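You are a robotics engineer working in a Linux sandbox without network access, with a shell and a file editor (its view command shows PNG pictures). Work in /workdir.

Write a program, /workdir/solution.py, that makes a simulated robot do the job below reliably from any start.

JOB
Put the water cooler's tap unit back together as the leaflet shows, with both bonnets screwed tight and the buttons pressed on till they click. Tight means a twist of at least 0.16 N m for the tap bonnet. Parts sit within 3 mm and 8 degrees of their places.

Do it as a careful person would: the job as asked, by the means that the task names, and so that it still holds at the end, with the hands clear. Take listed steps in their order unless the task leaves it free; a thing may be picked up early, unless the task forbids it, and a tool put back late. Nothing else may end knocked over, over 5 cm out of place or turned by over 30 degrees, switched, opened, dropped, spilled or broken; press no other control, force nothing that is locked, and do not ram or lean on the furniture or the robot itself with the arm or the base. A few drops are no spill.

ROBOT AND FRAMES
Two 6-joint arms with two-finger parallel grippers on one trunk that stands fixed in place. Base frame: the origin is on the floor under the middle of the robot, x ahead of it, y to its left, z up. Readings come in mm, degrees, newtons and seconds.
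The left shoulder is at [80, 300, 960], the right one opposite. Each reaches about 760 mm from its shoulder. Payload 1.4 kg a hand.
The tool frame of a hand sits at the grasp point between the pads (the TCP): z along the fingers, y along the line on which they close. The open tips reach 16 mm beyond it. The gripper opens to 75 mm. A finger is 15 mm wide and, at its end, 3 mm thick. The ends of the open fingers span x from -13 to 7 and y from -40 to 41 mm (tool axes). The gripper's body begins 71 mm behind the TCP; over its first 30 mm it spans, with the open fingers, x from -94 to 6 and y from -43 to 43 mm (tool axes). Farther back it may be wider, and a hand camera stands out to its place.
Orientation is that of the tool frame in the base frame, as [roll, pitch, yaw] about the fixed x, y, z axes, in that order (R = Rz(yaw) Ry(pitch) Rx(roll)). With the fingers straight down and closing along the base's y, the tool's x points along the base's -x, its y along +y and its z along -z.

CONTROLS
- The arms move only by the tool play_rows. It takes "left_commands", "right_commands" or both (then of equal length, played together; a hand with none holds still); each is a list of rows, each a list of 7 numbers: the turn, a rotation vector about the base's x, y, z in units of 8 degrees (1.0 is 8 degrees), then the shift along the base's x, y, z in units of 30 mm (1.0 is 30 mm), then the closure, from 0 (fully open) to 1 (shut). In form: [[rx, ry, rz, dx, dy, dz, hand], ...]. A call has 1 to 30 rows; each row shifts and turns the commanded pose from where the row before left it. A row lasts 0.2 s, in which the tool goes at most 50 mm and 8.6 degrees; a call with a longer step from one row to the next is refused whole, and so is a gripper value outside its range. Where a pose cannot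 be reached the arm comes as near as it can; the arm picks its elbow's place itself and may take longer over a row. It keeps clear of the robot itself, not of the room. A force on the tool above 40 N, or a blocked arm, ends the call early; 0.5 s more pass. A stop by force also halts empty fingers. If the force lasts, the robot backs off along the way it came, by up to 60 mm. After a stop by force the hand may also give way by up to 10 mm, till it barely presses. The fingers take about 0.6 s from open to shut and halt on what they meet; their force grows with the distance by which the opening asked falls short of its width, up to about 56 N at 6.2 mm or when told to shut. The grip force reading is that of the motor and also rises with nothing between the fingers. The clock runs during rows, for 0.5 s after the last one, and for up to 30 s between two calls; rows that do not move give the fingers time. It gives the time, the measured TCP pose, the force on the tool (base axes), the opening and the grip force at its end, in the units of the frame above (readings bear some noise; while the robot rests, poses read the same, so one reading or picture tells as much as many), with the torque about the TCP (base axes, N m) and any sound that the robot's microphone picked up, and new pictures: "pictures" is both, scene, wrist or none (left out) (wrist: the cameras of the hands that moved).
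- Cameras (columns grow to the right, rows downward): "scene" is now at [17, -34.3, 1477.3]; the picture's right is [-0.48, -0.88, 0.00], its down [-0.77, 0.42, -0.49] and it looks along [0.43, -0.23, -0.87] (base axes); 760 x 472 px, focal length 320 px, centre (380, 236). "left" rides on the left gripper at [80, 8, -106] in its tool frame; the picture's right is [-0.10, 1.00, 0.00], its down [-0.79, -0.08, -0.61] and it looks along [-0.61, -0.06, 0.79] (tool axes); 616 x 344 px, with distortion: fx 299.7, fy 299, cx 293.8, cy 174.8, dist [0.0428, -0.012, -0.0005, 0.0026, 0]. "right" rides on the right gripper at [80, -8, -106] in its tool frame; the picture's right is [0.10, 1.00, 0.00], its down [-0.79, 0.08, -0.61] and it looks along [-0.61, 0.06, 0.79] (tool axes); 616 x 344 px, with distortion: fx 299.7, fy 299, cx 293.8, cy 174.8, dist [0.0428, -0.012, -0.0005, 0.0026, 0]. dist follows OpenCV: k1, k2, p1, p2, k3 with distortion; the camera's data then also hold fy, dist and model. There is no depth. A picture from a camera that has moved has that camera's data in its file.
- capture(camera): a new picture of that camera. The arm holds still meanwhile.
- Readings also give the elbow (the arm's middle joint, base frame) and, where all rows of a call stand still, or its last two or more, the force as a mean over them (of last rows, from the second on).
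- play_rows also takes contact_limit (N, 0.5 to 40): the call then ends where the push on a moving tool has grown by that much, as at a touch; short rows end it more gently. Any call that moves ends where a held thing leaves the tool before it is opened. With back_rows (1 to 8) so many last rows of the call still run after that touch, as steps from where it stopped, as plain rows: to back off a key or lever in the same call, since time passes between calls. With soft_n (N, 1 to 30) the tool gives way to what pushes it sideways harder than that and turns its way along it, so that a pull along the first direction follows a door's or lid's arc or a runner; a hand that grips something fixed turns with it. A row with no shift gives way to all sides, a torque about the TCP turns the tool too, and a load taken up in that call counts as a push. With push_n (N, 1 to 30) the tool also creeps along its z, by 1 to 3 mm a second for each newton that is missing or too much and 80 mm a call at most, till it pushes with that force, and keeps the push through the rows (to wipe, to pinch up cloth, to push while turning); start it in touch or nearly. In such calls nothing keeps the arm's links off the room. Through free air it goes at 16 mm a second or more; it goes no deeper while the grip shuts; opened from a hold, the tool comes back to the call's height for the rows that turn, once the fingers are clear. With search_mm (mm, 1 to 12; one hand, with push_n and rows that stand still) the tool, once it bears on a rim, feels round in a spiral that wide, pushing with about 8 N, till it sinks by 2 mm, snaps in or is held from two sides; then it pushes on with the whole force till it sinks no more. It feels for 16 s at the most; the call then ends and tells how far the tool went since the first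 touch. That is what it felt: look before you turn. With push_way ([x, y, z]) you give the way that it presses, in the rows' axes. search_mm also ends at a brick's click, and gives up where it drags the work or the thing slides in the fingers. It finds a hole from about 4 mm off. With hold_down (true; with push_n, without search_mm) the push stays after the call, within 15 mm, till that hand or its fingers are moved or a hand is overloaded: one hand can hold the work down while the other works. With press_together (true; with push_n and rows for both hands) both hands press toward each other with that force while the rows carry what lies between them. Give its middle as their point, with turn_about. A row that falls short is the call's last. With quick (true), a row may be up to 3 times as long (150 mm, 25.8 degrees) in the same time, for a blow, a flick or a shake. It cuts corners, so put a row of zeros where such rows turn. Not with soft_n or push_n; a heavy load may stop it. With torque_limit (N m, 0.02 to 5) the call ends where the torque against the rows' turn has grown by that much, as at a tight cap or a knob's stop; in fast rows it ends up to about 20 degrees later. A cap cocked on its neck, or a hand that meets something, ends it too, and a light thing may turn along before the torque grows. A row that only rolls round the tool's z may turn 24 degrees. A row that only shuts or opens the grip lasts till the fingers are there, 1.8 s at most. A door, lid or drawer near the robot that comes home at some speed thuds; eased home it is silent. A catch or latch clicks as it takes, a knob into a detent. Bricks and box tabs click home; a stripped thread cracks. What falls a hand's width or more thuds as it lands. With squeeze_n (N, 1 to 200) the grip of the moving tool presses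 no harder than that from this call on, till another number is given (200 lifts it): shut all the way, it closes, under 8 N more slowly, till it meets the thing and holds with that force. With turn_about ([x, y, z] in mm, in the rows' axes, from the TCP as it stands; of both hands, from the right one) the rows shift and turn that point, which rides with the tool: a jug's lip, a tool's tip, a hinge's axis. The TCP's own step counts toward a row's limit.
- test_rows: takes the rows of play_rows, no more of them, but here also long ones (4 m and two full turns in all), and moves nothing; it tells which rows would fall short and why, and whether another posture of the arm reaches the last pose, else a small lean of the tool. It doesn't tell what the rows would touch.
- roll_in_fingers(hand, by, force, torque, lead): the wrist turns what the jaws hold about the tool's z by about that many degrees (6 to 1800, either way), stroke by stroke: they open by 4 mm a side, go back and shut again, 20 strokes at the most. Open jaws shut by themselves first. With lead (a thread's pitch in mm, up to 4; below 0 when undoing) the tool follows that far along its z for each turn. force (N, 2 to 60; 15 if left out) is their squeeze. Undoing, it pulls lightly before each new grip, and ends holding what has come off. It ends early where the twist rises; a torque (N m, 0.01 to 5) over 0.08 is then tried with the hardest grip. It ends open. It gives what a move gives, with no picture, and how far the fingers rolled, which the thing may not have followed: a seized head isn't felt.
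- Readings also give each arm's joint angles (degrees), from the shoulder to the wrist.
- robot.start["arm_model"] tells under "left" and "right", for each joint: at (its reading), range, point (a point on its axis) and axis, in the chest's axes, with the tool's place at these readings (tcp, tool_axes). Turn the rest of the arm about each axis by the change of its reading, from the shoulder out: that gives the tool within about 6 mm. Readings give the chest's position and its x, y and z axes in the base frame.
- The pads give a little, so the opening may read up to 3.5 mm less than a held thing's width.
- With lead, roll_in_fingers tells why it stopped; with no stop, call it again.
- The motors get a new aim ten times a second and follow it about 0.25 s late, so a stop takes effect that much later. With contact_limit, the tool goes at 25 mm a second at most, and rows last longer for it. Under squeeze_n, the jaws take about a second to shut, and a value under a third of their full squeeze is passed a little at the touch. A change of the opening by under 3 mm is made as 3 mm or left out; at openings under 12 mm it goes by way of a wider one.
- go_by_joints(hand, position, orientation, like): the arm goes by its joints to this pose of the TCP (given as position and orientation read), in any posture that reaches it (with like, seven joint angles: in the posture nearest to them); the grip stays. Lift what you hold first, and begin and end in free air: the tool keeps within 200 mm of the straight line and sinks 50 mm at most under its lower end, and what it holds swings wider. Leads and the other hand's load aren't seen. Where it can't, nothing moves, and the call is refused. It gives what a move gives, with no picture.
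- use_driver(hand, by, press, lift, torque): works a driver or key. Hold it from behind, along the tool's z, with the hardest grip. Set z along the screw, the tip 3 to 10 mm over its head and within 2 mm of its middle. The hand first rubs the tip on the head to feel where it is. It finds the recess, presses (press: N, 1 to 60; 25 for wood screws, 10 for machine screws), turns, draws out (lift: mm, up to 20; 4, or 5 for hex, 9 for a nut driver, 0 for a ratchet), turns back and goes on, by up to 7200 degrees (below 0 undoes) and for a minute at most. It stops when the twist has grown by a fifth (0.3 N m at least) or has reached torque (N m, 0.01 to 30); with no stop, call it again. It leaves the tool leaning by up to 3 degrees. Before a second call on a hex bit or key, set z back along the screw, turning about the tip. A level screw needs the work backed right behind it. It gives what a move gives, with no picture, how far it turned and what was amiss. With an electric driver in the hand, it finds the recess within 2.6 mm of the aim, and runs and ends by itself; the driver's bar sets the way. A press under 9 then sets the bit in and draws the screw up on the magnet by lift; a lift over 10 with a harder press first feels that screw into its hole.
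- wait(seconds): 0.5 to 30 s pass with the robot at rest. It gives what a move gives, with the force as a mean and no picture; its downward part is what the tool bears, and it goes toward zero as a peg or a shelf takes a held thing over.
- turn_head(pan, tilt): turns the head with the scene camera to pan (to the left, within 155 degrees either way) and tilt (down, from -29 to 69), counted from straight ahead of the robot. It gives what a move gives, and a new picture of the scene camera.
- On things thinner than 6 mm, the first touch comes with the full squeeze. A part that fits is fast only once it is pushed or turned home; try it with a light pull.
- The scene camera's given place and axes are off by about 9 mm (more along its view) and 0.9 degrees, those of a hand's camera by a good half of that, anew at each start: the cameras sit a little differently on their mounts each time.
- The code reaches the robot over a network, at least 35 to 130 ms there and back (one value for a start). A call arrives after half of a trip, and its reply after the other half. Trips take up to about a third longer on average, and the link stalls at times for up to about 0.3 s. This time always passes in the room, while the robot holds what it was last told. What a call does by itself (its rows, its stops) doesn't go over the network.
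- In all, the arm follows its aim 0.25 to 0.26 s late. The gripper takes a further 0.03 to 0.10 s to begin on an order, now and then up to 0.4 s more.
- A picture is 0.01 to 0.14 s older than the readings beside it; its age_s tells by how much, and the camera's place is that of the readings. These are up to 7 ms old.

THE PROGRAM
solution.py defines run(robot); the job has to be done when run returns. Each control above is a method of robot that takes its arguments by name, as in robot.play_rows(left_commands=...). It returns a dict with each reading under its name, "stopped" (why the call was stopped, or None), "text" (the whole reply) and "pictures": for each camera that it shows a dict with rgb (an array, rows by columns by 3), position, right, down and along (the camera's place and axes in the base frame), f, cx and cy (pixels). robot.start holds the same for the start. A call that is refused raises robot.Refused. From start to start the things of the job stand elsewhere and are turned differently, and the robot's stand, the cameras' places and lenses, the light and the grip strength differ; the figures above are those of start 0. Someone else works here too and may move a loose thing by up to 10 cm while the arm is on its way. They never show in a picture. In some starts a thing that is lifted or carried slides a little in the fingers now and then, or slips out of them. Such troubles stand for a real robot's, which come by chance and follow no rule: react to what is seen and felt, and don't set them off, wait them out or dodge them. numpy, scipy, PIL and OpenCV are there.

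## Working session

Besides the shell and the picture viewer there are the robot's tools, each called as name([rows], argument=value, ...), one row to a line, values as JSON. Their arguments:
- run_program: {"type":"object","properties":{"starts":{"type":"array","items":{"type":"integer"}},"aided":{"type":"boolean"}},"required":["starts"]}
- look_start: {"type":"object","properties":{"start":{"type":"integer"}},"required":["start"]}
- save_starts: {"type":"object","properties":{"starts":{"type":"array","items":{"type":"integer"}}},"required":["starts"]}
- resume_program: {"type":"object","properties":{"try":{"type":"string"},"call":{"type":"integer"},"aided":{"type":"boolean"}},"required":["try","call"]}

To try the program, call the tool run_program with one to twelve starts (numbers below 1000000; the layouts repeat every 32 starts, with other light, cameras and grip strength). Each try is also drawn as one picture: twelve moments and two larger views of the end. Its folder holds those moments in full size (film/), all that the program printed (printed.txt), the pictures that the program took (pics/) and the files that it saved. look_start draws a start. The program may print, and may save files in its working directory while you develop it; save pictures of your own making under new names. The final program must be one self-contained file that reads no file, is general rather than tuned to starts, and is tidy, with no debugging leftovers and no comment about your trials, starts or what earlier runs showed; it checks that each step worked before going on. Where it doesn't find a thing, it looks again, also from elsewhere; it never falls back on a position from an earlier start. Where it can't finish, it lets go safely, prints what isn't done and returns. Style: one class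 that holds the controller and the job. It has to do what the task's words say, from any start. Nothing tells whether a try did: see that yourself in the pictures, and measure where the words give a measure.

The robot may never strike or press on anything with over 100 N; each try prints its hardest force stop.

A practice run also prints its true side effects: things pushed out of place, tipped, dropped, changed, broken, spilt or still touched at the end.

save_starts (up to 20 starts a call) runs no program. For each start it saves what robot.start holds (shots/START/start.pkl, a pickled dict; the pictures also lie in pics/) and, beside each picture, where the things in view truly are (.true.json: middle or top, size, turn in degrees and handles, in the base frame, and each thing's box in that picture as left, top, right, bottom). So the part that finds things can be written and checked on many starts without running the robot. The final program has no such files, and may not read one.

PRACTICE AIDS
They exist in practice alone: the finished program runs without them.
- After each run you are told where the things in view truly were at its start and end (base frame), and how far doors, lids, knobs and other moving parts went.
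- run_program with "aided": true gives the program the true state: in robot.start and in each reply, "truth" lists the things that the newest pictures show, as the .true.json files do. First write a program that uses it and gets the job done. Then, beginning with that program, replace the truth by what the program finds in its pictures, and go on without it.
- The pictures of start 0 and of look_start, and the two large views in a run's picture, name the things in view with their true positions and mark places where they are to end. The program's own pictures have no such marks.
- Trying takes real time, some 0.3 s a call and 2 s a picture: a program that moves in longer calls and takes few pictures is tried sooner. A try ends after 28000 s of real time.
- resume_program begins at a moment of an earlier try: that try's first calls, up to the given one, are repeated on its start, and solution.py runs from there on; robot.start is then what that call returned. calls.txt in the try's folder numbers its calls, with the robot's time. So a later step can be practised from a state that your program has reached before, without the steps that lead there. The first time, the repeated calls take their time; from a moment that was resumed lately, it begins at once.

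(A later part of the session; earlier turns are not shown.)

```bash
cd /workdir && cat src/e_find.py && sed -n 1,330p src/f_job.py
```

```text
    # ------------------------------------------------------------ finding things

    def find_mat(self, view):
        """Places the mat where its outline holds the most teal. Returns whether its edges fit there."""
        x, y = np.mgrid[0:1000:4, -800:800:4]
        pixels = self.pixels(view, np.dstack([x, y, np.full(x.shape, TABLE)])).reshape(*x.shape, 2)
        red, green, blue = np.moveaxis(sample(np.log(view.rgb.astype(np.float32) + 5), pixels), -1, 0)
        teal = (green - red > 0.2) & (np.abs(blue - green) < 0.6 * (green - red))
        size = np.ptp(MAT.corners, axis=0)[1::-1] / 4
        score = cv2.blur(teal.astype(np.float32), tuple(size.round().astype(int)), borderType=cv2.BORDER_CONSTANT)
        best = np.unravel_index(score.argmax(), x.shape)
        frame = shift(x[best] - MAT.middle[0], y[best], TABLE)
        self.put(self.mat, None, frame, (0, 0, 0.05), (12, 12, 0))
        self.put(self.unit, self.mat, frame, (0, 0, 0.1), (0.4, 0.4, 0))
        return score.max() > 0.3 and self.fit([view], [self.unit, self.mat], 0.6, 4) >= 0.6

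    def chart(self, view, floor=0):
        """Keeps a picture for searching: its camera's place over the mat, and what it shows at a floor's height."""
        mat, cells = self.where(self.mat), CHART + floor * Z
        view.back, view.lens, view.floor = inverse(self.where(view.camera)) @ mat, self.lens(view), floor
        pixels = self.pixels(view, carry(mat, cells)).reshape(*CHART.shape[:2], 2)
        free = in_picture(view.lens, pixels[1::3, 1::3], 3)
        free[free] = ~self.covered(view, carry(mat, cells[1::3, 1::3][free]))
        free = cv2.erode(free.astype(np.uint8), None)
        free = cv2.resize(free, CHART.shape[1::-1], interpolation=cv2.INTER_NEAREST) > 0
        red, green, blue = cv2.split(np.log(cv2.GaussianBlur(view.rgb.astype(np.float32), (0, 0), 0.7) + 5))
        view.colours = cv2.merge([(red + green + blue) / 3, red - green, blue - (red + green) / 2])
        view.chart = sample(view.colours, pixels)
        on_mat = free & (np.abs(CHART - MAT.middle) < np.ptp(MAT.corners, axis=0) / 2 + 20 * Z).all(2)
        if on_mat.sum() > 300:
            view.camera.teal = np.median(view.chart[on_mat], axis=0)
        view.colours, view.chart = view.colours - view.camera.teal, view.chart - view.camera.teal
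        sight = inverse(view.back)[:3, 3] - cells
        view.weight = free * unit(sight)[..., 2] ** 4 * 1e5 / (sight ** 2).sum(2)
        return view

    @staticmethod
    def colour_misfit(colours, part):
        *colour, spread = COLOURS[part.name]
        return (((colours - np.float32(colour)) / np.float32([0.5, spread, spread])) ** 2).sum(-1)

    def candidates(self, views, part, rest, allowed):
        """Poses at which the part's footprint has its colour and stands out from what is round it."""
        weight = sum(view.weight for view in views)
        chart = sum(view.chart * view.weight[..., None] for view in views)
        chart = (chart / (weight[..., None] + 1e-9)).astype(np.float32)
        half, lying = int(part.model.radius / CELL) + 6, abs(rest[2, 2]) < 0.9
        yaws = np.arange(0, 180, 6 if part.model.radius > 50 else 20 if lying else 180) * DEG
        scores, seen = [], (weight > 0).astype(np.float32)
        for yaw in yaws:
            footprint = np.zeros((2 * half + 1,) * 2, np.float32)
            corners = carry(turn(Z * yaw) @ rest, part.model.corners)[:, 1::-1] / CELL + half
            cv2.fillConvexPoly(footprint, cv2.convexHull(corners.round().astype(np.int32)), 1)
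            margin = cv2.dilate(footprint, None, iterations=5) - cv2.dilate(footprint, None)
            kernels = cv2.erode(footprint, None), margin
            inside, around = (cv2.filter2D(chart, -1, k) / (cv2.filter2D(seen, -1, k)[..., None] + 1) for k in kernels)
            contrast = np.linalg.norm((inside - around) * np.float32([0.6, 1, 1]), axis=2)
            scores.append(np.sqrt(contrast) / (1 + self.colour_misfit(inside, part) / 8))
        score, best = np.max(scores, axis=0) * allowed * seen, np.argmax(scores, axis=0)
        peaks = np.argwhere((score == cv2.dilate(score, None, iterations=5)) & (score > 0))
        peaks = peaks[np.argsort(-score[tuple(peaks.T)])[:12]]
        return [shift(*CHART[i, k, :2]) @ turn(Z * (yaws[best[i, k]] + flip)) @ rest
                for i, k in peaks for flip in (0, np.pi)[:1 + lying]]

    def verify(self, views, part, frame, stages=((2.0, 3, 2), (0.7, 3, 1))):
        """Slides a pose to where the part's edges fit all pictures best. Gives its merit and that pose.

        Each stage has a stride, a number of strides to either side and a blur. A plain sighting has a merit over 1.
        """
        model = part.model
        inner = np.vstack([0.55 * piece.corners + 0.45 * piece.middle for piece in model.pieces])
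        turns = (-1, -0.5, 0, 0.5, 1) if abs(frame[2, 2]) < 0.9 or model.radius > 50 else (0,)
        for stride, count, blur in stages:
            middle, span = carry(frame, model.middle), range(-count, count + 1)
            steps = np.array(list(product(turns, span, span))) * [3 / model.radius, 1, 1] * stride
            merits, total, misfit, reach = np.zeros(len(steps)), 0.15, 0, int(stride * count / CELL)
            cells = tuple(slice(max(index - reach, 0), index + reach + 1) for index in chart_cell(middle))
            views = sorted(views, key=lambda view: -view.weight[cells].max())
            for view in views[:5]:
                weight, placed = np.sqrt(view.weight[cells].max()), view.back @ frame
                if not weight:
                    break
                marks = outline(model, view.lens, placed, max(2, model.radius / 10))
                marks = subset(marks, ~hidden(model.walls, inverse(placed)[:3, 3], marks.points, -0.25))
                pixels, ahead = (project(view.lens, carry(placed, marks.points + k * marks.way)) for k in (0, 0.1))
                bins = np.round(azimuth((ahead - pixels).T) * 8 / np.pi + 4).astype(int) % 8
                camera = shift(*-middle) @ inverse(view.back)
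                moves = pixel_rates(view.lens, camera, carry(frame, marks.points) - middle)[..., 2:5] @ steps.T
                spots = (pixels + 0.5 + moves.transpose(2, 0, 1)).astype(int).clip(0, view.lens.size - 1)
                merits += weight * self.blurred_maps(view, blur)[bins, spots[..., 1], spots[..., 0]].mean(1, float)
                colour = np.median(sample(view.colours, project(view.lens, carry(placed, inner))), axis=0)
                misfit += weight * min(self.colour_misfit(colour, part), 12 if len(views) > 1 else 30)
                total += weight
            yaw, dx, dy = steps[merits.argmax()]
            frame = shift(*middle + [dx, dy, 0]) @ turn(Z * yaw) @ shift(*-middle) @ frame
        merit = merits.max() / (total + misfit / 8) / (0.035 if model.radius > 50 else 0.06)
        if part.kind == 'spring' and merit > 0.45:
            stripes = striping(views[0].rgb, views[0].lens, model, views[0].back @ frame)
            merit *= np.interp(stripes / COIL_STRIPES, (0.3, 1), (0.4, 1))
        return merit, frame

    def search_area(self, floor):
        """Cells of the chart where a lost part may lie: free ones on the table, or on a shelf of the unit."""
        coarse = CHART[::2, ::2].reshape(-1, 3) + floor * Z
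        taken = [bounds(inverse(self.where(self.mat)) @ self.where(thing), piece.corners) for thing in self.things
                 if thing.known for piece in (thing.model.walls if floor else thing.model.pieces)]
        allowed = np.all([distances(box[None], coarse)[0] > 5 for box in taken], axis=0) & (coarse[:, 0] > TABLE_EDGE)
        if floor:
            allowed &= (np.abs(carry(inverse(self.local(self.unit)), coarse))[:, :2] < SHELVES[floor]).all(1)
        return allowed.reshape(CHART[::2, ::2].shape[:2]).repeat(2, 0).repeat(2, 1)

    def locate(self, views, part, rests):
        """Looks for a part in charted pictures. Gives the two likeliest poses, each after its merit."""
        part.known, part.lead, floor = False, 0, views[0].floor
        allowed = self.search_area(floor)
        found = [self.verify(views, part, frame)
                 for rest in rests for frame in self.candidates(views, part, rest, allowed)]
        if max((merit for merit, _ in found), default=0) < 1.6 and part.model.radius < 30:
            tiles = CHART[8::17, 8::17][cv2.dilate(allowed.astype(np.uint8), None, iterations=8)[8::17, 8::17] > 0]
            likely = [carry(frame, part.model.middle) for _, frame in sorted(found, key=lambda match: -match[0])[:6]]
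            for rest in rests if floor else rests[:1]:
                lying = abs(rest[2, 2]) < 0.9
                spots = likely if lying and not floor else tiles
                for (x, y, _), yaw in product(spots, range(0, 360, 30 if lying else 360)):
                    rough = self.verify(views, part, shift(x, y) @ turn(Z * yaw * DEG) @ rest, ((2.5, 7, 2),))[1]
                    found.append(self.verify(views, part, rough, ((0.8, 3, 1),)))
        best = []
        for merit, frame in sorted(found, key=lambda match: -match[0]):
            middle = carry(frame, part.model.middle)
            cell, misses = chart_cell(middle), sum(np.linalg.norm(middle - miss) < 12 for miss in part.misses)
            if allowed[cell] and merit > 0.45 and misses < 3 and len(best) < 2:
                best.append((merit, self.where(self.mat) @ frame))
                cv2.circle(allowed.view(np.uint8), (int(cell[1]), int(cell[0])), 15, 0, -1)
        return best

    def lay(self, part, frame, turns, shifts):
        """Believes that a part lies on the table at this pose."""
        middle = carry(inverse(self.where(self.mat)) @ frame, part.model.middle)
        self.put(part, self.mat, frame, (0, 0, turns), (shifts, shifts, 0.3), middle)

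    def confirm(self, view, part, frame, rests):
        """Tries a part's ways of lying round a likely place on a fresh picture. Returns whether one fits."""
        spot, options = carry(frame, part.model.middle) * [1, 1, 0] + TABLE * Z, [frame]
        for rest in rests:
            yaws = range(0, 360, 30) if abs(rest[2, 2]) < 0.9 else (0,)
            options += [shift(*spot) @ turn(Z * yaw * DEG) @ rest for yaw in yaws if part.model.radius < 50]
        supports = []
        for option in options:
            self.lay(part, option, 10, 5)
            supports.append(self.fit([view], [part], np.inf))
        self.lay(part, options[np.argmax(supports)], 10, 5)
        if part.kind == 'grille' or view.floor:
            self.loosen(part, (6, 6, 0), (0, 0, 4 if part.kind == 'grille' else 2))
        need = self.least_support(part) + 0.12
        fits = self.fit([view], [part], need, 3) >= need and not self.lacks_coils([view], part)
        others = [self.middle(other) for other in self.parts
                  if other.known and other.parent is self.mat and other is not part]
        part.known = (fits and self.verify([view], part, self.local(part), ((0.7, 1, 1),))[0] > 0.9
                      and all(np.linalg.norm(self.middle(part) - other) > 8 for other in others))
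        return part.known

    def bottom(self, part):
        """Height of a part's lowest point over the table."""
        return carry(self.where(part), part.model.corners)[:, 2].min() - TABLE

    def middle(self, thing):
        return carry(self.where(thing), thing.model.middle)

    # ------------------------------------------------------------ looking

    def observe(self, hand, target, prefer, ranges=(220, 290, 370), room=30, keep_clear=(), below=0.18):
        """Brings a hand's camera to see the target clear of the fingers, along a line that prefer rates high."""
        if hand.opening < 70:
            self.set_opening(hand, 75)
        obstacles, screens = (np.array([*self.obstacles(hand, without), *keep_clear])
                              for without in ((), [self.other(hand).held]))
        points, camera, options = self.hand_points(hand.opening), self.local(hand.camera), []
        ray = camera[:3, :3] @ unit(np.array([0, -below, 1]))
        for distance, lean, swing in product(ranges, range(-24, 61, 12), range(-60, 61, 15)):
            axes = tool_axes(azimuth(target - hand.shoulder) + swing * DEG, lean * DEG)
            frame = pose(axes, target - carry(axes, camera[:3, 3] + distance * ray))
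            joints = backward(self.base(hand), frame)
            if self.spare(hand, joints, frame) > 4:
                ease = 1 - 0.05 * joints[4] ** 2 - 0.05 * joints[5] ** 2 - max(55 - joints[2] / DEG, 0) / 100
                options.append((prefer(carry(axes, ray)) * ease / distance ** 0.7, frame, joints))
        failures = 0
        for _, frame, joints in sorted(options, key=lambda option: -option[0]):
            sight = np.linspace((frame @ camera)[:3, 3], target, 60)[:-8]
            if distances(screens, sight).min() > 4 and self.clearance(hand, joints, points, obstacles, 70) > room:
                failures += 1
                if self.travel(hand, frame, ROOMS[:2]) or failures == 3:
                    break
        return failures and np.abs(self.miss(hand, frame, PAD)[3:]).max() < 30

    @staticmethod
    def slanting(ray):
        """Rates lines of sight by how well they show both a seat's top and its side."""
        return 1 - abs(ray[2] + 0.6)

    def recheck(self, views, thing, others=()):
        """Fits a thing where it should be and, if that fits badly, where it may have slid to.

        Returns whether the pictures show it, or None where it is out of their sight.
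        """
        need, before = self.least_support(thing), (self.state, self.doubt.copy())
        support = self.fit(views, [thing, *others], need)
        if not 0 <= support < need + 0.25:
            return True if support > 0 else None
        after, (self.state, self.doubt) = (self.state, self.doubt), before
        if thing is self.unit:
            self.loosen(thing, (0, 0, 3), (5, 5, 0))
            if views[0].camera.parent.arm:
                drift = views[0].camera.parent.states[6:12]
                self.doubt[drift, drift] += (2 * DRIFT) ** 2
        elif thing.parent.arm:
            self.loosen(thing, (2, 2 if thing.model.radius < 20 else 8, 2), (4, 0.4, 4), PAD)
        elif thing.parent is self.unit:
            self.loosen(thing, (6, 6, 2), (2, 2, 4))
        else:
            tilt = 2.5 * (thing.model.radius > 50)
            self.loosen(thing, (tilt, tilt, 10), (8, 8, tilt), carry(self.local(thing), thing.model.middle))
        better = max(support, need) + 0.12
        if self.fit(views, [thing, *others], better, 2) >= better and (thing is self.unit or self.is_plausible(thing)):
            return True
        self.state, self.doubt = after
        return bool(support >= need)

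    def is_plausible(self, part):
        """Whether a part can be where it is believed: between the pads, near its seat, or above the table."""
        if part.parent is self.mat:
            return self.bottom(part) > -2.5
        if part.parent is self.unit:
            return np.hypot(*self.state[part.states[3:5]]) < 4 + part.model.radius / 4.5
        gripped = carry(self.local(part) @ part.parent.move.grasp.hold, PAD)
        return np.linalg.norm(gripped - PAD) < 4 + part.model.radius / 5

    @staticmethod
    def least_support(thing):
        return 0.35 if thing.name in ('pan', 'spring') else 0.5

    def sight(self, hand):
        """Takes a picture and places the camera by the unit and mat."""
        view = self.look(hand.camera)
        if hand.opening > 4 and not hand.held:
            self.fit([view], hand.fingers)
        self.recheck([view], self.unit, [self.mat])
        return view

    def study(self, part, hands, guide=None, pivots=False):
        """Fits a part to fresh pictures of these hands' cameras. Returns whether they show it."""
        views = [self.sight(hand) for hand in hands]
        if guide:
            self.fit(views, [guide], self.least_support(guide))
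        seen = self.recheck(views, part) and not self.lacks_coils(views, part)
        if part.parent is self.mat and part.kind in ALIKE_AT_BOTH_ENDS:
            self.check_way_round(views, part)
        if pivots and part.model.radius < 20:
            self.check_pivot(views, part)
        return seen

    def agreement(self, views, part):
        """The share of a part's edges that are found, with equal weight for each picture."""
        state, shares = self.state, []
        for view in views:
            shares.append(max(self.refine([view], [part], state, (1.6,)).support, 0))
            self.state = state
        return np.mean(shares)

    def check_pivot(self, views, part):
        """Finds out whether a short part has pivoted between the pads, which takes two pictures to tell."""
        hand, local, share = part.parent, self.local(part), self.agreement(views, part)
        options = [(share + 0.2, self.state.copy(), self.doubt.copy(), part.frame)]
        for angle in (0, -12, 12, -25, 25, -45, 45, -70, 70) if share < 0.75 else ():
            pivoted = shift(*PAD) @ turn(Y * angle * DEG) @ shift(*-PAD) @ local
            self.put(part, hand, self.where(hand) @ pivoted, (1, 5, 1), (3, 0.4, 3), PAD)
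            if self.fit(views, [part], 0.6, 2) >= 0.6 and self.is_plausible(part):
                merit = self.agreement(views, part) - abs(angle) / 500
                options.append((merit, self.state.copy(), self.doubt.copy(), part.frame))
        _, self.state, self.doubt, part.frame = max(options, key=lambda option: option[0])
        if self.local(part)[:3, 2] @ hand.move.grasp.hold[2, :3] < np.cos(17 * DEG):
            self.put(part, hand, self.where(hand) @ inverse(hand.move.grasp.hold), 0, 0)
            self.insist(False, f'the {part.name} has turned in the fingers')

    def check_way_round(self, views, part):
        """Weighs a loose part's pose against the one with its ends swapped, and takes that if it gains the lead."""
        kept, middle, supports = (self.state.copy(), self.doubt.copy(), part.frame), part.model.middle, []
        for frame in [self.where(part) @ shift(*middle) @ turn(Y * angle) @ shift(*-middle) for angle in (0, np.pi)]:
            self.lay(part, frame, 3, 1.5)
            supports.append(self.fit(views, [part], np.inf, 2))
        lead = part.lead + (supports[0] - supports[1]) * (max(supports) > 0.65)
        part.lead = min(lead if lead > -0.08 else -lead, 0.3)
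        self.insist(lead > -0.08, f'the {part.name} lies the other way round')
        self.state, self.doubt, part.frame = kept

    def look_from_head(self):
        self.park_both()
        return self.open_view('scene', self.take_reply(self.robot.turn_head(pan=0, tilt=58))['pictures']['scene'])

    def look_down(self, target, ranges, floor=0):
        """Charted pictures, one or none, of a place from above."""
        for hand in sorted(self.hands, key=lambda hand: -hand.side * target[1]):
            self.park(self.other(hand))
            if not hand.held and self.observe(hand, target, lambda ray: ray[2] ** 2, ranges):
                return [self.chart(self.sight(hand), floor)]
        return []

    def calibrate(self, hand):
        """Learns an arm's errors from pictures of the unit."""
        good = 0
        for x, y, slope in ((-60, 40, 0.6), (0, 0, 0.85), (-40, 90, 0.5), (-100, 0, 0.8), (-60, -40, 0.7)):
            target = carry(self.where(self.unit), [x, y * hand.side, 70])
            if self.observe(hand, target, lambda ray: 1 - abs(ray[2] + slope), (310, 380), 35 if good else 60):
                view = self.look(hand.camera)
                self.fit([view], hand.fingers)
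                good += self.fit([view], [self.unit, self.mat], 0.76, 12) >= 0.76
                if good == 2:
                    return
        self.insist(good, f'the {hand.name} camera did not find the unit')

    def survey(self):
        """Finds the unit, the arms' errors and the parts."""
        for _ in range(3):
            overview = self.look_from_head()
            if self.find_mat(overview):
                break
        self.loosen(self.mat, 0, (6, 6, 0))
        views = []
        for hand in self.hands:
            self.park(self.other(hand))
            self.calibrate(hand)
        for side, (x, y) in product((-1, 1), SURVEY_SPOTS):
            views += self.look_down(carry(self.where(self.mat), [x, y * side, 10]), (310, 380))
        views.append(self.overview())
        for part in self.parts:
            found = self.locate(views, part, RESTS[part.kind][:1])
            if found and found[0][0] > 1.5 and part.kind != 'bonnet':
                self.lay(part, found[0][1], 3, 1.5)
            else:
                self.inspect(views, part, found, RESTS[part.kind][:1])
        for part in self.parts:
            if not part.known:
                self.hunt(part, views)
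        self.surveyed = True

    def inspect(self, views, part, found, rests):
        """Looks closely at likely places of a part, and adds the pictures to the views."""
        for _, frame in found:
            if part.known:
                return
            close = self.look_down(carry(frame, part.model.middle), (210, 260, 320), views[0].floor)
            views += close
            if close:
                self.confirm(close[0], part, frame, rests)

    def overview(self):
        view = self.look_from_head()
        self.recheck([view], self.unit, [self.mat])
        return self.chart(view)

    def hunt(self, part, views=()):
        """Looks for a part from more and more places, beginning where it was last seen."""
        mat, last, views = self.where(self.mat), self.where(part)[:3, 3], [*views] or [self.overview()]
        spots = [carry(mat, [x, y * side, 10]) for x, y in SURVEY_SPOTS + SPARE_SPOTS for side in (1, -1)]
        spots = sorted([last * [1, 1, 0] + (TABLE + 10) * Z, *spots], key=lambda spot: np.linalg.norm(spot - last))
        for first in range(0, len(spots), 3):
            for spot in spots[first:first + 3]:
                views += self.look_down(spot, (310, 380))
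            self.inspect(views, part, self.locate(views, part, RESTS[part.kind]), RESTS[part.kind])
            if part.known:
                return

    def search_seat(self, part, side):
        """Looks with both hands for a part that has come to rest on its seat, or askew over it."""
        home, need = self.where(self.unit) @ seat(part.kind, side), self.least_support(part) + 0.2
        doubt = ((5, 6, 5), (8, 8, 3)) if part.model.radius > 50 else ((5, 5, 0), (1.5, 1.5, 4))
        for hand in self.hands:
            self.observe(hand, carry(home, part.model.middle), self.slanting)
        views = [self.sight(hand) for hand in self.hands]
        for rise in (0, 5, 10):
            self.put(part, self.unit, shift(z=rise) @ home, *doubt)
            fits = self.fit(views, [part], need, 6) >= need and not self.lacks_coils(views, part)
            part.known = fits and self.is_plausible(part) and self.misplacement(part, side)[1] > -3.5
            if part.known:
                return
        if part.kind == 'seal':
            self.search_rim(views, part, carry(home, 19 * Z))

    def search_rim(self, views, part, middle):
        """Looks for a part that lies across a tap's mouth, and from then on treats it as a loose one."""
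        def believe(angles, need=np.inf):
            axes = turn(Z * angles[0] * DEG) @ turn(Y * angles[1] * DEG)
            self.put(part, self.mat, shift(*middle) @ axes @ shift(*-part.model.middle), 12, 2,
                     carry(inverse(self.where(self.mat)), middle))
            return self.fit(views, [part], need, 3)

        colours = np.array([sample(self.chart(view).colours, self.pixels(view, middle)[None])[0, 0] for view in views])
        if self.colour_misfit(colours, part).min() < 6:
            part.known = believe(max(product(range(0, 360, 45), (35, 70, 110)), key=believe), 0.7) >= 0.7

    def lacks_coils(self, views, part):
        """Whether a supposed spring is in sight but not finely striped, and thus is something else."""
        if part.kind != 'spring' or part.parent.arm:
            return False
        stripes, spots = [], carry(self.where(part), np.linspace(2, 15, 14)[:, None] * Z)
        for view in views:
            camera = self.where(view.camera)
            hides = self.covered(view, spots + 18 * unit(camera[:3, 3] - spots)).mean() > 0.5
            if not hides and in_picture(view.given, self.pixels(view, spots), 12).all():
                stripes.append(striping(view.rgb, self.lens(view), part.model, inverse(camera) @ self.where(part)))
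        return max(stripes, default=np.inf) < COIL_STRIPES

    def is_over_unit(self, part):
        off = np.abs(self.middle(part) - self.where(self.unit)[:3, 3])
        return self.bottom(part) > 8 and (off[:2] < (75, 120)).all()

    def seek(self, part, side):
        """Looks for a lost part on the table and on the unit: where it was last seen first, unless that misled."""
        searches = [partial(self.hunt, part), partial(self.search_seat, part, side),
                    partial(self.search_shelf, part, BASE_TOP)]
        if self.is_over_unit(part) != (part.searches % 3 == 2):
            searches = searches[1:] + searches[:1]
        if ('grille', 0) in self.placed:
            searches.append(partial(self.search_shelf, part, GRILLE_TOP))
        part.searches += 1
        for search in searches:
            if not part.known:
                search()

    def search_shelf(self, part, floor):
        """Looks for a part that has fallen onto the unit's base, into the pan or onto the grille."""
        views, rests = [], [shift(z=floor) @ rest for rest in RESTS[part.kind]]
        for y in (-50, 50):
            views += self.look_down(carry(self.where(self.unit), [0, y, floor + 14]), (240, 310), floor)
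        if views and part.model.radius < 50:
            self.inspect(views, part, self.locate(views, part, rests), rests)

    # ------------------------------------------------------------ taking and laying down

    def approach(self, hand, part, hold, opening):
        """Brings the open fingers round a part, looking at it on the way."""
        def goal(distance):
            return self.backed_off(self.where(part) @ hold, distance)

        self.park(self.other(hand))
        self.set_opening(hand, opening)
        planned = goal(0)
        self.setbacks.append(planned)
        self.insist(self.travel(hand, goal(75)) or self.travel(hand, goal(50)), f'found no way to the {part.name}')
        for distance in (30, 8, 0):
            if part.parent is self.mat:
                self.loosen(part, 0, (0.5, 0.5, 0))
            if self.study(part, [hand]) is False and part.parent is self.mat:
                part.known, doubted, part.doubted = distance < 30, part.doubted, True
                if not part.known:
                    part.misses.append(carry(self.local(part), part.model.middle))
                self.insist(doubted, f'the {part.name} has moved')
            self.insist(part.known and np.linalg.norm((goal(0) - planned)[:3, 3]) < 10, f'the {part.name} has moved')
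            free = not distance or self.glide(hand, goal(distance), contact_limit=15)
            self.insist(free, f'the way to the {part.name} is blocked')
            self.settle(hand, goal(distance), PAD, np.repeat((2, 1.5) if distance else (1.5, 0.8), 3), 5)
            off = np.abs(self.miss(hand, goal(distance), PAD)[3:]).max()
            self.insist(off < 3 + distance / 5, f'the hand did not reach the {part.name}')

    def shut(self, hand, part, grasp):
        self.set_opening(hand, 0, squeeze_n=SQUEEZE[part.kind])
        if not self.grips(hand, grasp.width) or SQUEEZE[part.kind] < 200:
            self.set_opening(hand, 0)
        if not self.grips(hand, grasp.width):
            self.set_opening(hand, max(hand.opening + 3, grasp.width) + 2 * GAP)
            part.misses.append(carry(self.local(part), part.model.middle))
            part.known = len(part.misses) < 2 or self.is_placed(part)
            self.insist(False, f'the fingers missed the {part.name}')

    def take(self, move):
        hand, part, grasp = move.hand, move.part, move.grasp
        self.approach(hand, part, move.spin @ grasp.hold, grasp.width + 2 * self.gap())
        self.shut(hand, part, grasp)
        self.setbacks.pop()
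        part.misses.clear()
        lift = SEATS[part.kind][1] + 8 if part.parent is self.unit else 20
        if part.parent is self.mat and not self.is_over_unit(part):
            part.home = self.local(part)
        part.doubted = False
        off = inverse(self.where(hand)) @ self.where(part) @ move.spin @ grasp.hold
        centred = pose(turn(Y * rotation_vector(off)[1]), carry(off, PAD) * [1, 0, 1]) @ shift(*-PAD)
        self.put(part, hand, self.where(hand) @ centred @ inverse(grasp.hold), (0.7, 1.5, 0.7), (0.6, 0.25, 0.6), PAD)
        hand.held, hand.move = part, move
        self.carry_on(move, self.glide(hand, shift(z=lift) @ self.where(hand)))
        self.glide(hand, self.backed_off(self.where(hand), 30))
        self.carry_on(move, True)
        self.study(part, [hand])

    def drag(self, move):
        """Hooks a fingertip over a part's rear edge and draws it over the table."""
        hand, part = move.hand, move.part
        self.approach(hand, part, move.hold, DRAG_OPENING)
        part.drags += 1
```

```bash
cd /workdir && sed -n 330,790p src/f_job.py
```

```text
        part.drags += 1
        self.press(hand, 3, move.tip)
        path = self.line(hand, shift(*move.pull) @ move.sink @ self.where(part) @ move.hold, stride=2.5)
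        self.insist(not np.isnan(path).any(), 'the drag is out of reach')
        self.follow(hand, path, learn=False, lead=np.array([self.bend(hand, joints, 1.5, move.tip) for joints in path]))
        self.let_up(hand)
        self.lay(part, shift(*move.pull) @ self.where(part), 0, 0)
        self.glide(hand, shift(*-0.1 * move.pull + 45 * Z) @ self.where(hand), learn=False)
        part.known = False

    def carry_on(self, move, arrived):
        """Checks a stage of a carry, and allows for a little sliding in the fingers."""
        self.insist(arrived, f'the way with the {move.part.name} is blocked')
        self.loosen(move.part, (0.2, 1, 0.2), (0.4, 0.05, 0.4), PAD)

    def destination(self, move):
        """Where the part is to go. A seat follows the part that it rests on or slides over."""
        if move.side is None:
            return self.where(self.mat) @ move.target
        frame = np.eye(4)
        if move.guide:
            guide = self.local(move.guide)
            top = carry(guide, Z * move.guide.model.corners[:, 2].max())
            frame = shift(top[0], top[1] - move.side * TAP_SPACING) @ turn(Z * azimuth(guide[:3, 0]) * (not move.side))
        return self.where(self.unit) @ frame @ move.aside @ move.target

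    def goal(self, move, height):
        return shift(z=height) @ self.destination(move) @ inverse(self.local(move.part))

    def foot(self, move):
        """The point of a held part that leads the way, in the tool's frame."""
        return carry(self.local(move.part), move.toe)

    def height(self, move):
        return carry(self.where(move.part) - self.destination(move), move.toe)[2]

    def release(self, move, parent, frame, turns, shifts):
        """Opens the fingers round a part that is then expected at frame, and draws back."""
        hand = move.hand
        self.put(move.part, parent, frame, turns, shifts)
        hand.held = None
        self.set_opening(hand, max(hand.opening, move.grasp.width) + 2 * GAP - 2)
        self.withdraw(hand)

    def withdraw(self, hand):
        if not self.glide(hand, self.backed_off(self.where(hand), 50)):
            self.get_clear(hand)

    def lay_down(self, move):
        hand, part = move.hand, move.part
        self.park(self.other(hand))
        self.carry_on(move, self.travel(hand, self.goal(move, 40)))
        self.study(part, [hand])
        self.carry_on(move, self.glide(hand, self.goal(move, 10)))
        self.study(part, [hand])
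        self.settle(hand, self.goal(move, 4), PAD, (1.5, 1.5, 3, 3, 3, 1), 4)
        self.lower(move, -0.5, 3)
        level = self.destination(move)
        self.release(move, self.mat, shift(*(self.where(part) - level)[:2, 3]) @ level, (0, 0, 3), (2, 2, 0.2))
        self.study(part, [hand])

    # ------------------------------------------------------------ seating

    def watch(self, move, pivots=False):
        """Looks at the part and its seat with both hands' cameras. The grille hides too much of the pan."""
        if move.end and move.hand.held:
            self.loosen(move.part, (0.3, 2, 0.3), (3, 0.3, 3), PAD)
        return self.study(move.part, self.hands, None if move.part.kind == 'grille' else move.guide, pivots)

    def post_observer(self, move):
        hand = move.hand
        target = self.destination(move)[:3, 3] + [0, -35 * hand.side * abs(move.end), min(SEATS[move.part.kind][1], 30)]
        across, steep = unit(carry(self.where(hand), PAD) - self.where(hand.camera)[:3, 3]), not move.side
        keep_clear = [bounds(self.goal(move, 0), piece.corners) for piece in PALM.pieces + STALK.pieces]
        self.observe(self.other(hand), target, lambda ray: (1 - (ray @ across) ** 2) * np.hypot(*ray[:2]) ** 0.5
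                     * (min(-ray[2], 0.7) if steep else 1), keep_clear=keep_clear, below=0.32 if move.end else 0.18)

    def align(self, move, height):
        """Holds the part over its seat, till fresh pictures no longer change the aim."""
        allowed = (0.7, 1.5, 0.4, 0.8, 0.8, 1.2) if move.end else (1.5, 1.5, 8, 0.35, 0.35, 1.2)
        places = []
        for _ in range(5):
            before = self.miss(move.hand, self.goal(move, height), self.foot(move))
            self.watch(move, pivots=True)
            places.append(self.local(self.unit))
            self.insist(self.unit_shift(places[0]) < 5, f'the hand with the {move.part.name} pushes the unit')
            change = self.miss(move.hand, self.goal(move, height), self.foot(move)) - before
            self.settle(move.hand, self.goal(move, height), self.foot(move), allowed)
            if np.hypot(*change[3:5]) < (1.2 if move.end else 0.7) and np.hypot(*before[3:5]) < 2:
                break

    def unit_shift(self, start):
        """How far either end of the unit has slid from an earlier pose on the mat."""
        return np.linalg.norm(carry(self.local(self.unit) - start, [-80 * Y, 80 * Y]), axis=1).max()

    @staticmethod
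    def allowance(move, play):
        return (1, 2, 0.5, play, play, 1.2) if move.part.model.radius > 50 else (2, 2, 8, play, play, 1.2)

    def lower(self, move, height, play=0.5):
        """Sinks the part in short steps, which keeps the push light, till it is at height or sinks no more."""
        stalls = 0
        while stalls < 2 and self.height(move) > height + 0.6:
            before = self.height(move)
            goal = self.goal(move, max(before - 4.5, height - 1 - stalls))
            self.nudge(move.hand, goal, self.foot(move), self.allowance(move, play), learn=False)
            stalls = stalls + 1 if self.height(move) > before - 0.7 else 0

    def feel(self, move):
        """Slides a part that stays on a rim round its aim with a light push. Returns whether it sank in."""
        hand, foot, rim = move.hand, self.foot(move), self.height(move)
        across = self.where(hand)[:3, 1] * [1, 1, 0]
        for along, aside in FEELS:
            goal = shift(*along * np.cross(across, Z) + aside * across) @ self.goal(move, self.height(move))
            push = self.bend(hand, self.true_joints(hand), 4 if move.part.kind == 'bonnet' else 2.5, foot)
            self.nudge(hand, goal, foot, self.allowance(move, 0.5), learn=False, lead=push)
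            if self.height(move) < rim - 2.3:
                move.aside = shift(*-self.miss(hand, self.goal(move, 0), foot)[3:5] / 2) @ move.aside
                return True
        self.let_up(hand)
        return False

    def insert(self, move):
        """Lowers a part till it has entered its seat, feeling for the way in wherever it catches."""
        for _ in range(3):
            self.lower(move, 0)
            if self.height(move) < ENTERED[move.part.kind] or not self.feel(move):
                break
        return self.height(move) < ENTERED[move.part.kind]

    @staticmethod
    def choose_corner(move):
        """Lets a long part lead with its front corner at the hand's end."""
        along = carry(move.target @ move.grasp.hold, PAD)[1]
        move.end = np.sign(along) if abs(along) > 10 else move.hand.side
        sole = move.part.model.corners[move.part.model.corners[:, 2] < 1].max(0)
        move.toe = sole * [-1, move.end, 0] * np.sign(move.target[1, 1])

    @staticmethod
    def aim(move, back, inward, roll, yaw):
        """Aims the leading point back and inward of its place, with the other end raised and swung back (degrees)."""
        toe = carry(move.target, move.toe)
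        swing = turn(move.end * np.array([-roll, 0, yaw]) * DEG)
        move.aside = shift(*toe + [back, -move.end * inward, 0]) @ swing @ shift(*-toe)

    def slot_in(self, move):
        """Sinks a long part by one corner, slides that to the end wall and then lets the other end down.

        Once the wall is felt, the aim stays just behind it, since a harder push makes the corner climb.
        """
        (back, _, floor), hand, foot, inward = ENTRIES[move.part.kind], move.hand, self.foot(move), -2.5
        self.lower(move, floor, 1)
        for roll in (3, 2, -0.3):
            self.aim(move, back, inward, roll, 0.5)
            goal = self.goal(move, max(self.height(move) - 3, floor - 1))
            self.nudge(hand, goal, foot, self.allowance(move, 1), learn=False)
            self.settle(hand, goal, foot, (0.5, 2, 0.6, 1.2, 1.6, 1.6), 1, learn=False)
            inward += max(move.end * self.miss(hand, goal, foot)[4] - 1, 0)

    def tuck(self, move):
        """Draws a tilted tray part forward till its low edge is at the rim, so that it settles in squarely."""
        hand, allowed = move.hand, (0.6, 2, 0.3, 0.5, 1.2, 1.2) if move.end else (2, 2, 8, 0.5, 0.5, 1)
        if move.end:
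            self.watch(move)
        for pull in (1, 2):
            self.aim(move, -pull * TUCKS[move.part.kind], -0.4, -0.2, 0)
            goal, foot = self.goal(move, max(self.height(move) - 1, ENTRIES[move.part.kind][2] + 0.5)), self.foot(move)
            goal = shift(y=-abs(move.end) * self.miss(hand, goal, foot)[4]) @ goal
            push = self.bend(hand, self.true_joints(hand), 1.5 * abs(move.end), foot)
            self.settle(hand, goal, foot, allowed, 2, learn=False, lead=push)
            blocked = self.miss(hand, goal, foot)[3] < -2.2
            self.watch(move)
            if blocked or self.low_edge(move)[:, 0].max() < 0.7:
                break

    def low_edge(self, move):
        """For each end of a held part, how far its lowest front point is behind and above its place."""
        corners = move.part.model.corners[move.part.model.corners[:, 2] < 3]
        home = self.destination(move) @ inverse(move.aside @ move.target) @ seat(move.part.kind, move.side)
        placed = carry(inverse(home) @ self.where(move.part), corners)
        left = placed[:, 1] > placed[:, 1].mean()
        return np.array([placed[left].min(0), placed[~left].min(0)])[:, ::2] - corners.min(0)[::2]

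    def is_home(self, move):
        """Whether a held part has clicked, or has sunk into its seat at both ends."""
        if move.part.kind == 'button':
            return 'snap' in self.sounds
        behind, above = self.low_edge(move).T
        highest, farthest = HOME[move.part.kind]
        return above.max() < highest and -max(farthest, 4) < behind.min() and behind.max() < farthest

    def check_below(self, move):
        """Makes sure that the part underneath still sits. If not, its step and those after it are to do again."""
        name, side = BELOW[move.part.kind], move.side
        below = self.placed[name, side]
        for _ in range(2):
            seen = self.study(below, self.hands)
            if seen is None or seen and self.sits(below, side):
                return
        undone = [step for step in STEPS[STEPS.index((name, side)):] if step[1] == side and step in self.placed]
        for step in undone:
            part = self.placed.pop(step)
            part.known = part is below and seen
        self.to_do = [step for step in STEPS if step in self.to_do + undone]
        self.insist(False, f'the {name} no longer sits')

    def mate(self, move):
        """Brings a held part home, trying again where it stays on a rim."""
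        hand, part, depth = move.hand, move.part, SEATS[move.part.kind][1]
        if part.model.radius > 50:
            self.choose_corner(move)
        self.aim(move, *ENTRIES.get(part.kind, (0, 0))[:2], 3, 0.5)
        self.park(self.other(hand))
        rises = [rise for rise in (22, 14) if self.stretch(hand, self.goal(move, depth + rise)) < 16] + [7]
        self.carry_on(move, any(self.travel(hand, self.goal(move, depth + rise)) for rise in rises))
        self.study(part, [hand])
        self.carry_on(move, self.glide(hand, self.goal(move, depth + 6)))
        self.post_observer(move)
        self.setbacks.append(self.goal(move, 0))
        start, entry = self.local(self.unit), move.aside
        for _ in range(4):
            move.aside, self.sounds = entry, ''
            if part.kind in BELOW:
                self.check_below(move)
            self.align(move, depth + 3)
            if part.kind == 'bonnet':
                self.lower(move, 22, 1)
                self.align(move, 20)
            if move.end:
                self.slot_in(move)
            elif self.insert(move):
                for force in PRESSES.get(part.kind, ()):
                    if 'snap' not in self.sounds:
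                        self.press(hand, force, self.foot(move))
            self.let_up(hand)
            self.loosen(self.unit, (0, 0, 0.2), (0.3, 0.3, 0))
            self.doubt[hand.states[6:12], hand.states[6:12]] += BACKLASH ** 2
            if move.side and move.guide:
                self.loosen(move.guide, (0, 0, 0.1), (0.3, 0.3, 0))
            self.carry_on(move, True)
            self.tuck(move) if part.kind in TUCKS else self.watch(move)
            if self.is_home(move):
                return
            raised = shift(z=depth + 5 - self.height(move)) @ self.where(hand)
            self.carry_on(move, self.glide(hand, raised, learn=False))
            self.insist(self.unit_shift(start) < 10, f'the {part.name} drags the unit')
        self.insist(False, f'the {part.name} did not go home')

    def misplacement(self, part, side):
        """How far a part is from its seat: sideways and upward in mm, and its tilt in degrees."""
        off = inverse(self.where(self.unit) @ seat(part.kind, side)) @ self.where(part)
        middle = carry(off, part.model.middle) - part.model.middle
        return np.array([np.hypot(*middle[:2]), middle[2], np.arccos(min(off[2, 2], 1)) / DEG])

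    def sits(self, part, side):
        return (self.misplacement(part, side) < SITS[part.kind]).all()

    def leave_seated(self, move):
        """Lets go of a part on its seat and checks that it sits, in doubt also from elsewhere."""
        part = move.part

        def expected():
            turns = (2, 1.5, 0.5) if part.model.radius > 50 else (3, 3, 0)
            return self.unit, self.where(self.unit) @ seat(part.kind, move.side), turns, (0.8, 0.8, 1.5)

        self.release(move, *expected())
        seen = self.watch(move)
        for hand in self.hands:
            if not (seen and self.sits(part, move.side)) and self.observe(hand, self.middle(part), self.slanting):
                self.put(part, *expected())
                seen = self.study(part, self.hands)
        part.known = seen
        self.insist(seen, f'the {part.name} fell off its seat')
        self.insist(self.sits(part, move.side), f'the {part.name} sits askew')
        if part.kind == 'pan':
            self.put(part, self.unit, expected()[1] @ shift(-PAN_PLAY), (0, 0, 0.15), (0.3, 0.5, 0.05))

    # ------------------------------------------------------------ screwing

    def twist(self, hand, part, angle, step, limit):
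        """Turns the gripped bonnet clockwise, pressing it down. Gives the angle reached and whether it jammed."""
        axis, start = shift(*self.where(part)[:3, 3]), self.where(hand)
        path = [backward(self.base(hand), axis @ turn(-Z * turned) @ inverse(axis) @ start)
                for turned in np.linspace(0, angle, int(np.ceil(angle / DEG / step - 0.01)) + 1)]
        self.insist(not np.isnan(path).any(), 'the turn is out of reach')
        force = next((force for force in (6, 3) if self.press(hand, force, PAD)), 0)
        bends = np.array([self.bend(hand, joints, force, PAD) for joints in path[1:]])
        done = self.follow(hand, path[1:], learn=False, lead=bends, torque_limit=limit)
        self.let_up(hand)
        return -rotation_vector(self.where(hand) @ inverse(start))[2], not done

    def start_thread(self, move):
        """Gives the bonnet its first turn as far as there is room, then lets go."""
        hand, part = move.hand, move.part
        self.park(self.other(hand))
        axis, obstacles, angle = shift(*self.where(part)[:3, 3]), self.obstacles(hand), 0
        while angle < 60 * DEG:
            turned = axis @ turn(-Z * (angle + 10 * DEG)) @ inverse(axis) @ self.where(hand)
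            if not self.rate_pose(hand, turned, STROKE_OPENING, obstacles):
                break
            angle += 10 * DEG
        if angle:
            self.twist(hand, part, angle, 2, 0.2)
        started = self.where(self.unit) @ shift(z=7) @ seat('bonnet', move.side)
        self.release(move, self.unit, started, (1, 1, 0), (0.4, 0.4, 2))

    def screw(self, part, side):
        """Turns a bonnet down stroke by stroke, till a fresh grip can't turn it any farther."""
        hand, grasp, first, last = self.plan_strokes(part)

        def tool(spin):
            return shift(*self.where(part)[:3, 3]) @ turn(Z * spin) @ grasp.hold

        self.approach(hand, part, inverse(self.where(part)) @ tool(first), STROKE_OPENING)
        jammed, total = False, 0
        while total < 5.5 * 2 * np.pi:
            self.shut(hand, part, grasp)
            yaw = azimuth(self.local(self.unit)[:3, 0])
            if jammed:
                turned, tight = self.twist(hand, part, 12 * DEG, 0.6, 0.28)
            else:
                turned, tight = self.twist(hand, part, first - last, 3, 0.18)
            total += max(turned, 20 * DEG)
            self.set_opening(hand, STROKE_OPENING)
            tap = carry(self.local(self.unit), self.local(part)[:3, 3])
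            self.loosen(self.unit, (0, 0, 1.5 if jammed or tight else 0.3), (0.4, 0.4, 0), tap)
            self.loosen(part, 0, (0, 0, 0.5))
            if jammed or tight:
                self.study(part, [hand])
            dragged = yaw - azimuth(self.local(self.unit)[:3, 0]) > 2 * DEG
            if (jammed and tight or dragged) and self.misplacement(part, side)[1] < 1.5:
                self.withdraw(hand)
                return
            jammed = tight and not jammed
            now = azimuth((self.where(hand) @ inverse(grasp.hold))[:3, 0])
            spins = np.linspace(now, first, int(abs(first - now) / DEG / 6) + 2)[1:]
            back = [backward(self.base(hand), tool(spin)) for spin in spins]
            self.insist(not np.isnan(back).any() and self.follow(hand, back), 'the way round the bonnet is blocked')
            self.study(part, [hand])
            self.settle(hand, tool(first), PAD, (1.5, 1.5, 5, 0.8, 0.8, 1.5), 3)
        self.insist(False, 'the bonnet does not get tight')

    # ------------------------------------------------------------ the job

    def get_clear(self, hand):
        """Draws a hand that is close to something back along the line that gains the most room."""
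        points, obstacles, here = self.hand_points(hand.opening, hand.held), self.obstacles(hand), self.where(hand)
        now, options = self.clearance(hand, self.true_joints(hand), points, obstacles), []
        goals = [self.backed_off(here, 45), shift(z=30) @ here, shift(*-40 * here[:3, 2]) @ here, shift(-40) @ here]
        for merit, goal in zip((3, 6 if hand.held else 0, 0, -3), goals):
            path = self.line(hand, goal)
            if not np.isnan(path).any():
                room = [self.clearance(hand, joints, points, obstacles, 20) for joints in path]
                options.append((merit + np.mean(room) + 5 * min(min(room) - now, 0), goal))
        merit, goal = max(options, key=lambda option: option[0], default=(now, here))
        if now < 15 and merit > now + 1:
            self.glide(hand, goal, learn=False)

    def recover(self):
        """After trouble: gets both hands clear, and lays down what is still held if there is a place for it."""
        for hand in self.hands:
            part = hand.held
            if part and not self.grips(hand, hand.move.grasp.width):
                if self.pinches(hand):
                    self.let_go(hand)
                self.put(part, self.mat, self.where(part), 0, 0)
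                part.known, hand.held = False, None
            self.get_clear(hand)
        for hand in self.hands:
            if hand.held:
                self.park(self.other(hand))
                stop = self.plan_stop(hand)
                if stop:
                    self.lay_down(stop)

    def let_go(self, hand):
        """Last resort for a held part: straight down till it rests on something."""
        part, hand.held = hand.held, None
        self.glide(hand, shift(z=-self.bottom(part)) @ self.where(hand), learn=False, contact_limit=6)
        self.release(hand.move, self.mat, self.where(part), 0, 0)

    def is_placed(self, part):
        return any(part is placed for placed in self.placed.values())

    def fetch(self, name, side):
        """Takes a part for a step, after a new search if it is lost or two tries have failed.

        Gives the carry that it is on; None if it was only dragged free, or already sits.
        """
        parts = [part for part in self.parts if part.name == name and not self.is_placed(part)]
        for part in parts:
            if not part.known or part.failures > 1:
                self.park_both()
                part.known, part.failures = False, 0
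                self.seek(part, side)
            if part.known and part.parent is self.unit and part.kind not in PRESSES and self.sits(part, side):
                self.placed[name, side] = part
                return None
        parts = [part for part in parts if part.known]
        parts = [part for part in parts if part.parent is self.unit] or parts
        self.insist(parts, f'the {name} is not to be seen')
        self.park_both()
        move = self.plan(parts, side)
        move.part.failures += 1
        if move.pull is not None:
            self.drag(move)
            return None
        self.take(move)
        move.part.failures = move.part.searches = 0
        return move

    def advance(self, name, side):
        """Makes one carry of a step. Returns whether the step is then done."""
        self.recover()
        if not self.surveyed:
            self.survey()
        if (name, side) not in self.placed:
            move = next((hand.move for hand in self.hands if hand.held), None) or self.fetch(name, side)
            if move and move.side is None:
                self.lay_down(move)
            if not move or move.side is None:
                return False
            self.insist((move.part.name, move.side) == (name, side), f'found no place for the {move.part.name}')
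            move.guide = self.placed.get((GUIDES.get(move.part.kind), side))
            self.mate(move)
            self.start_thread(move) if name == 'bonnet' else self.leave_seated(move)
            self.placed[name, side] = move.part
        if name == 'bonnet':
            self.screw(self.placed[name, side], side)
        return True

    def attempt(self, action, *arguments):
        """Gives what the action gives, or None where it runs into trouble."""
        try:
            return action(*arguments)
        except (RuntimeError, self.robot.Refused) as trouble:
            print(f'Trouble: {trouble}')
            return None

    def install(self, name, side):
        """Works at a step till it is done, an earlier one has come undone, or the tries are used up."""
        self.setbacks.clear()
        while self.to_do[:1] == [(name, side)] and self.tries[name, side] < TRIES:
            self.tries[name, side] += 1
            if self.attempt(self.advance, name, side):
                self.to_do.remove((name, side))

    def run(self):
        while self.to_do and self.tries[self.to_do[0]] < TRIES:
            self.install(*self.to_do[0])
        print('Not done: ' + ', '.join(name for name, _ in self.to_do) if self.to_do else 'The tap unit is assembled.')
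        self.attempt(self.recover)
        for hand in self.hands:
            if hand.held:
                self.attempt(self.let_go, hand)
            self.attempt(self.park, hand)


def run(robot):
    TapUnitJob(robot).run()
```

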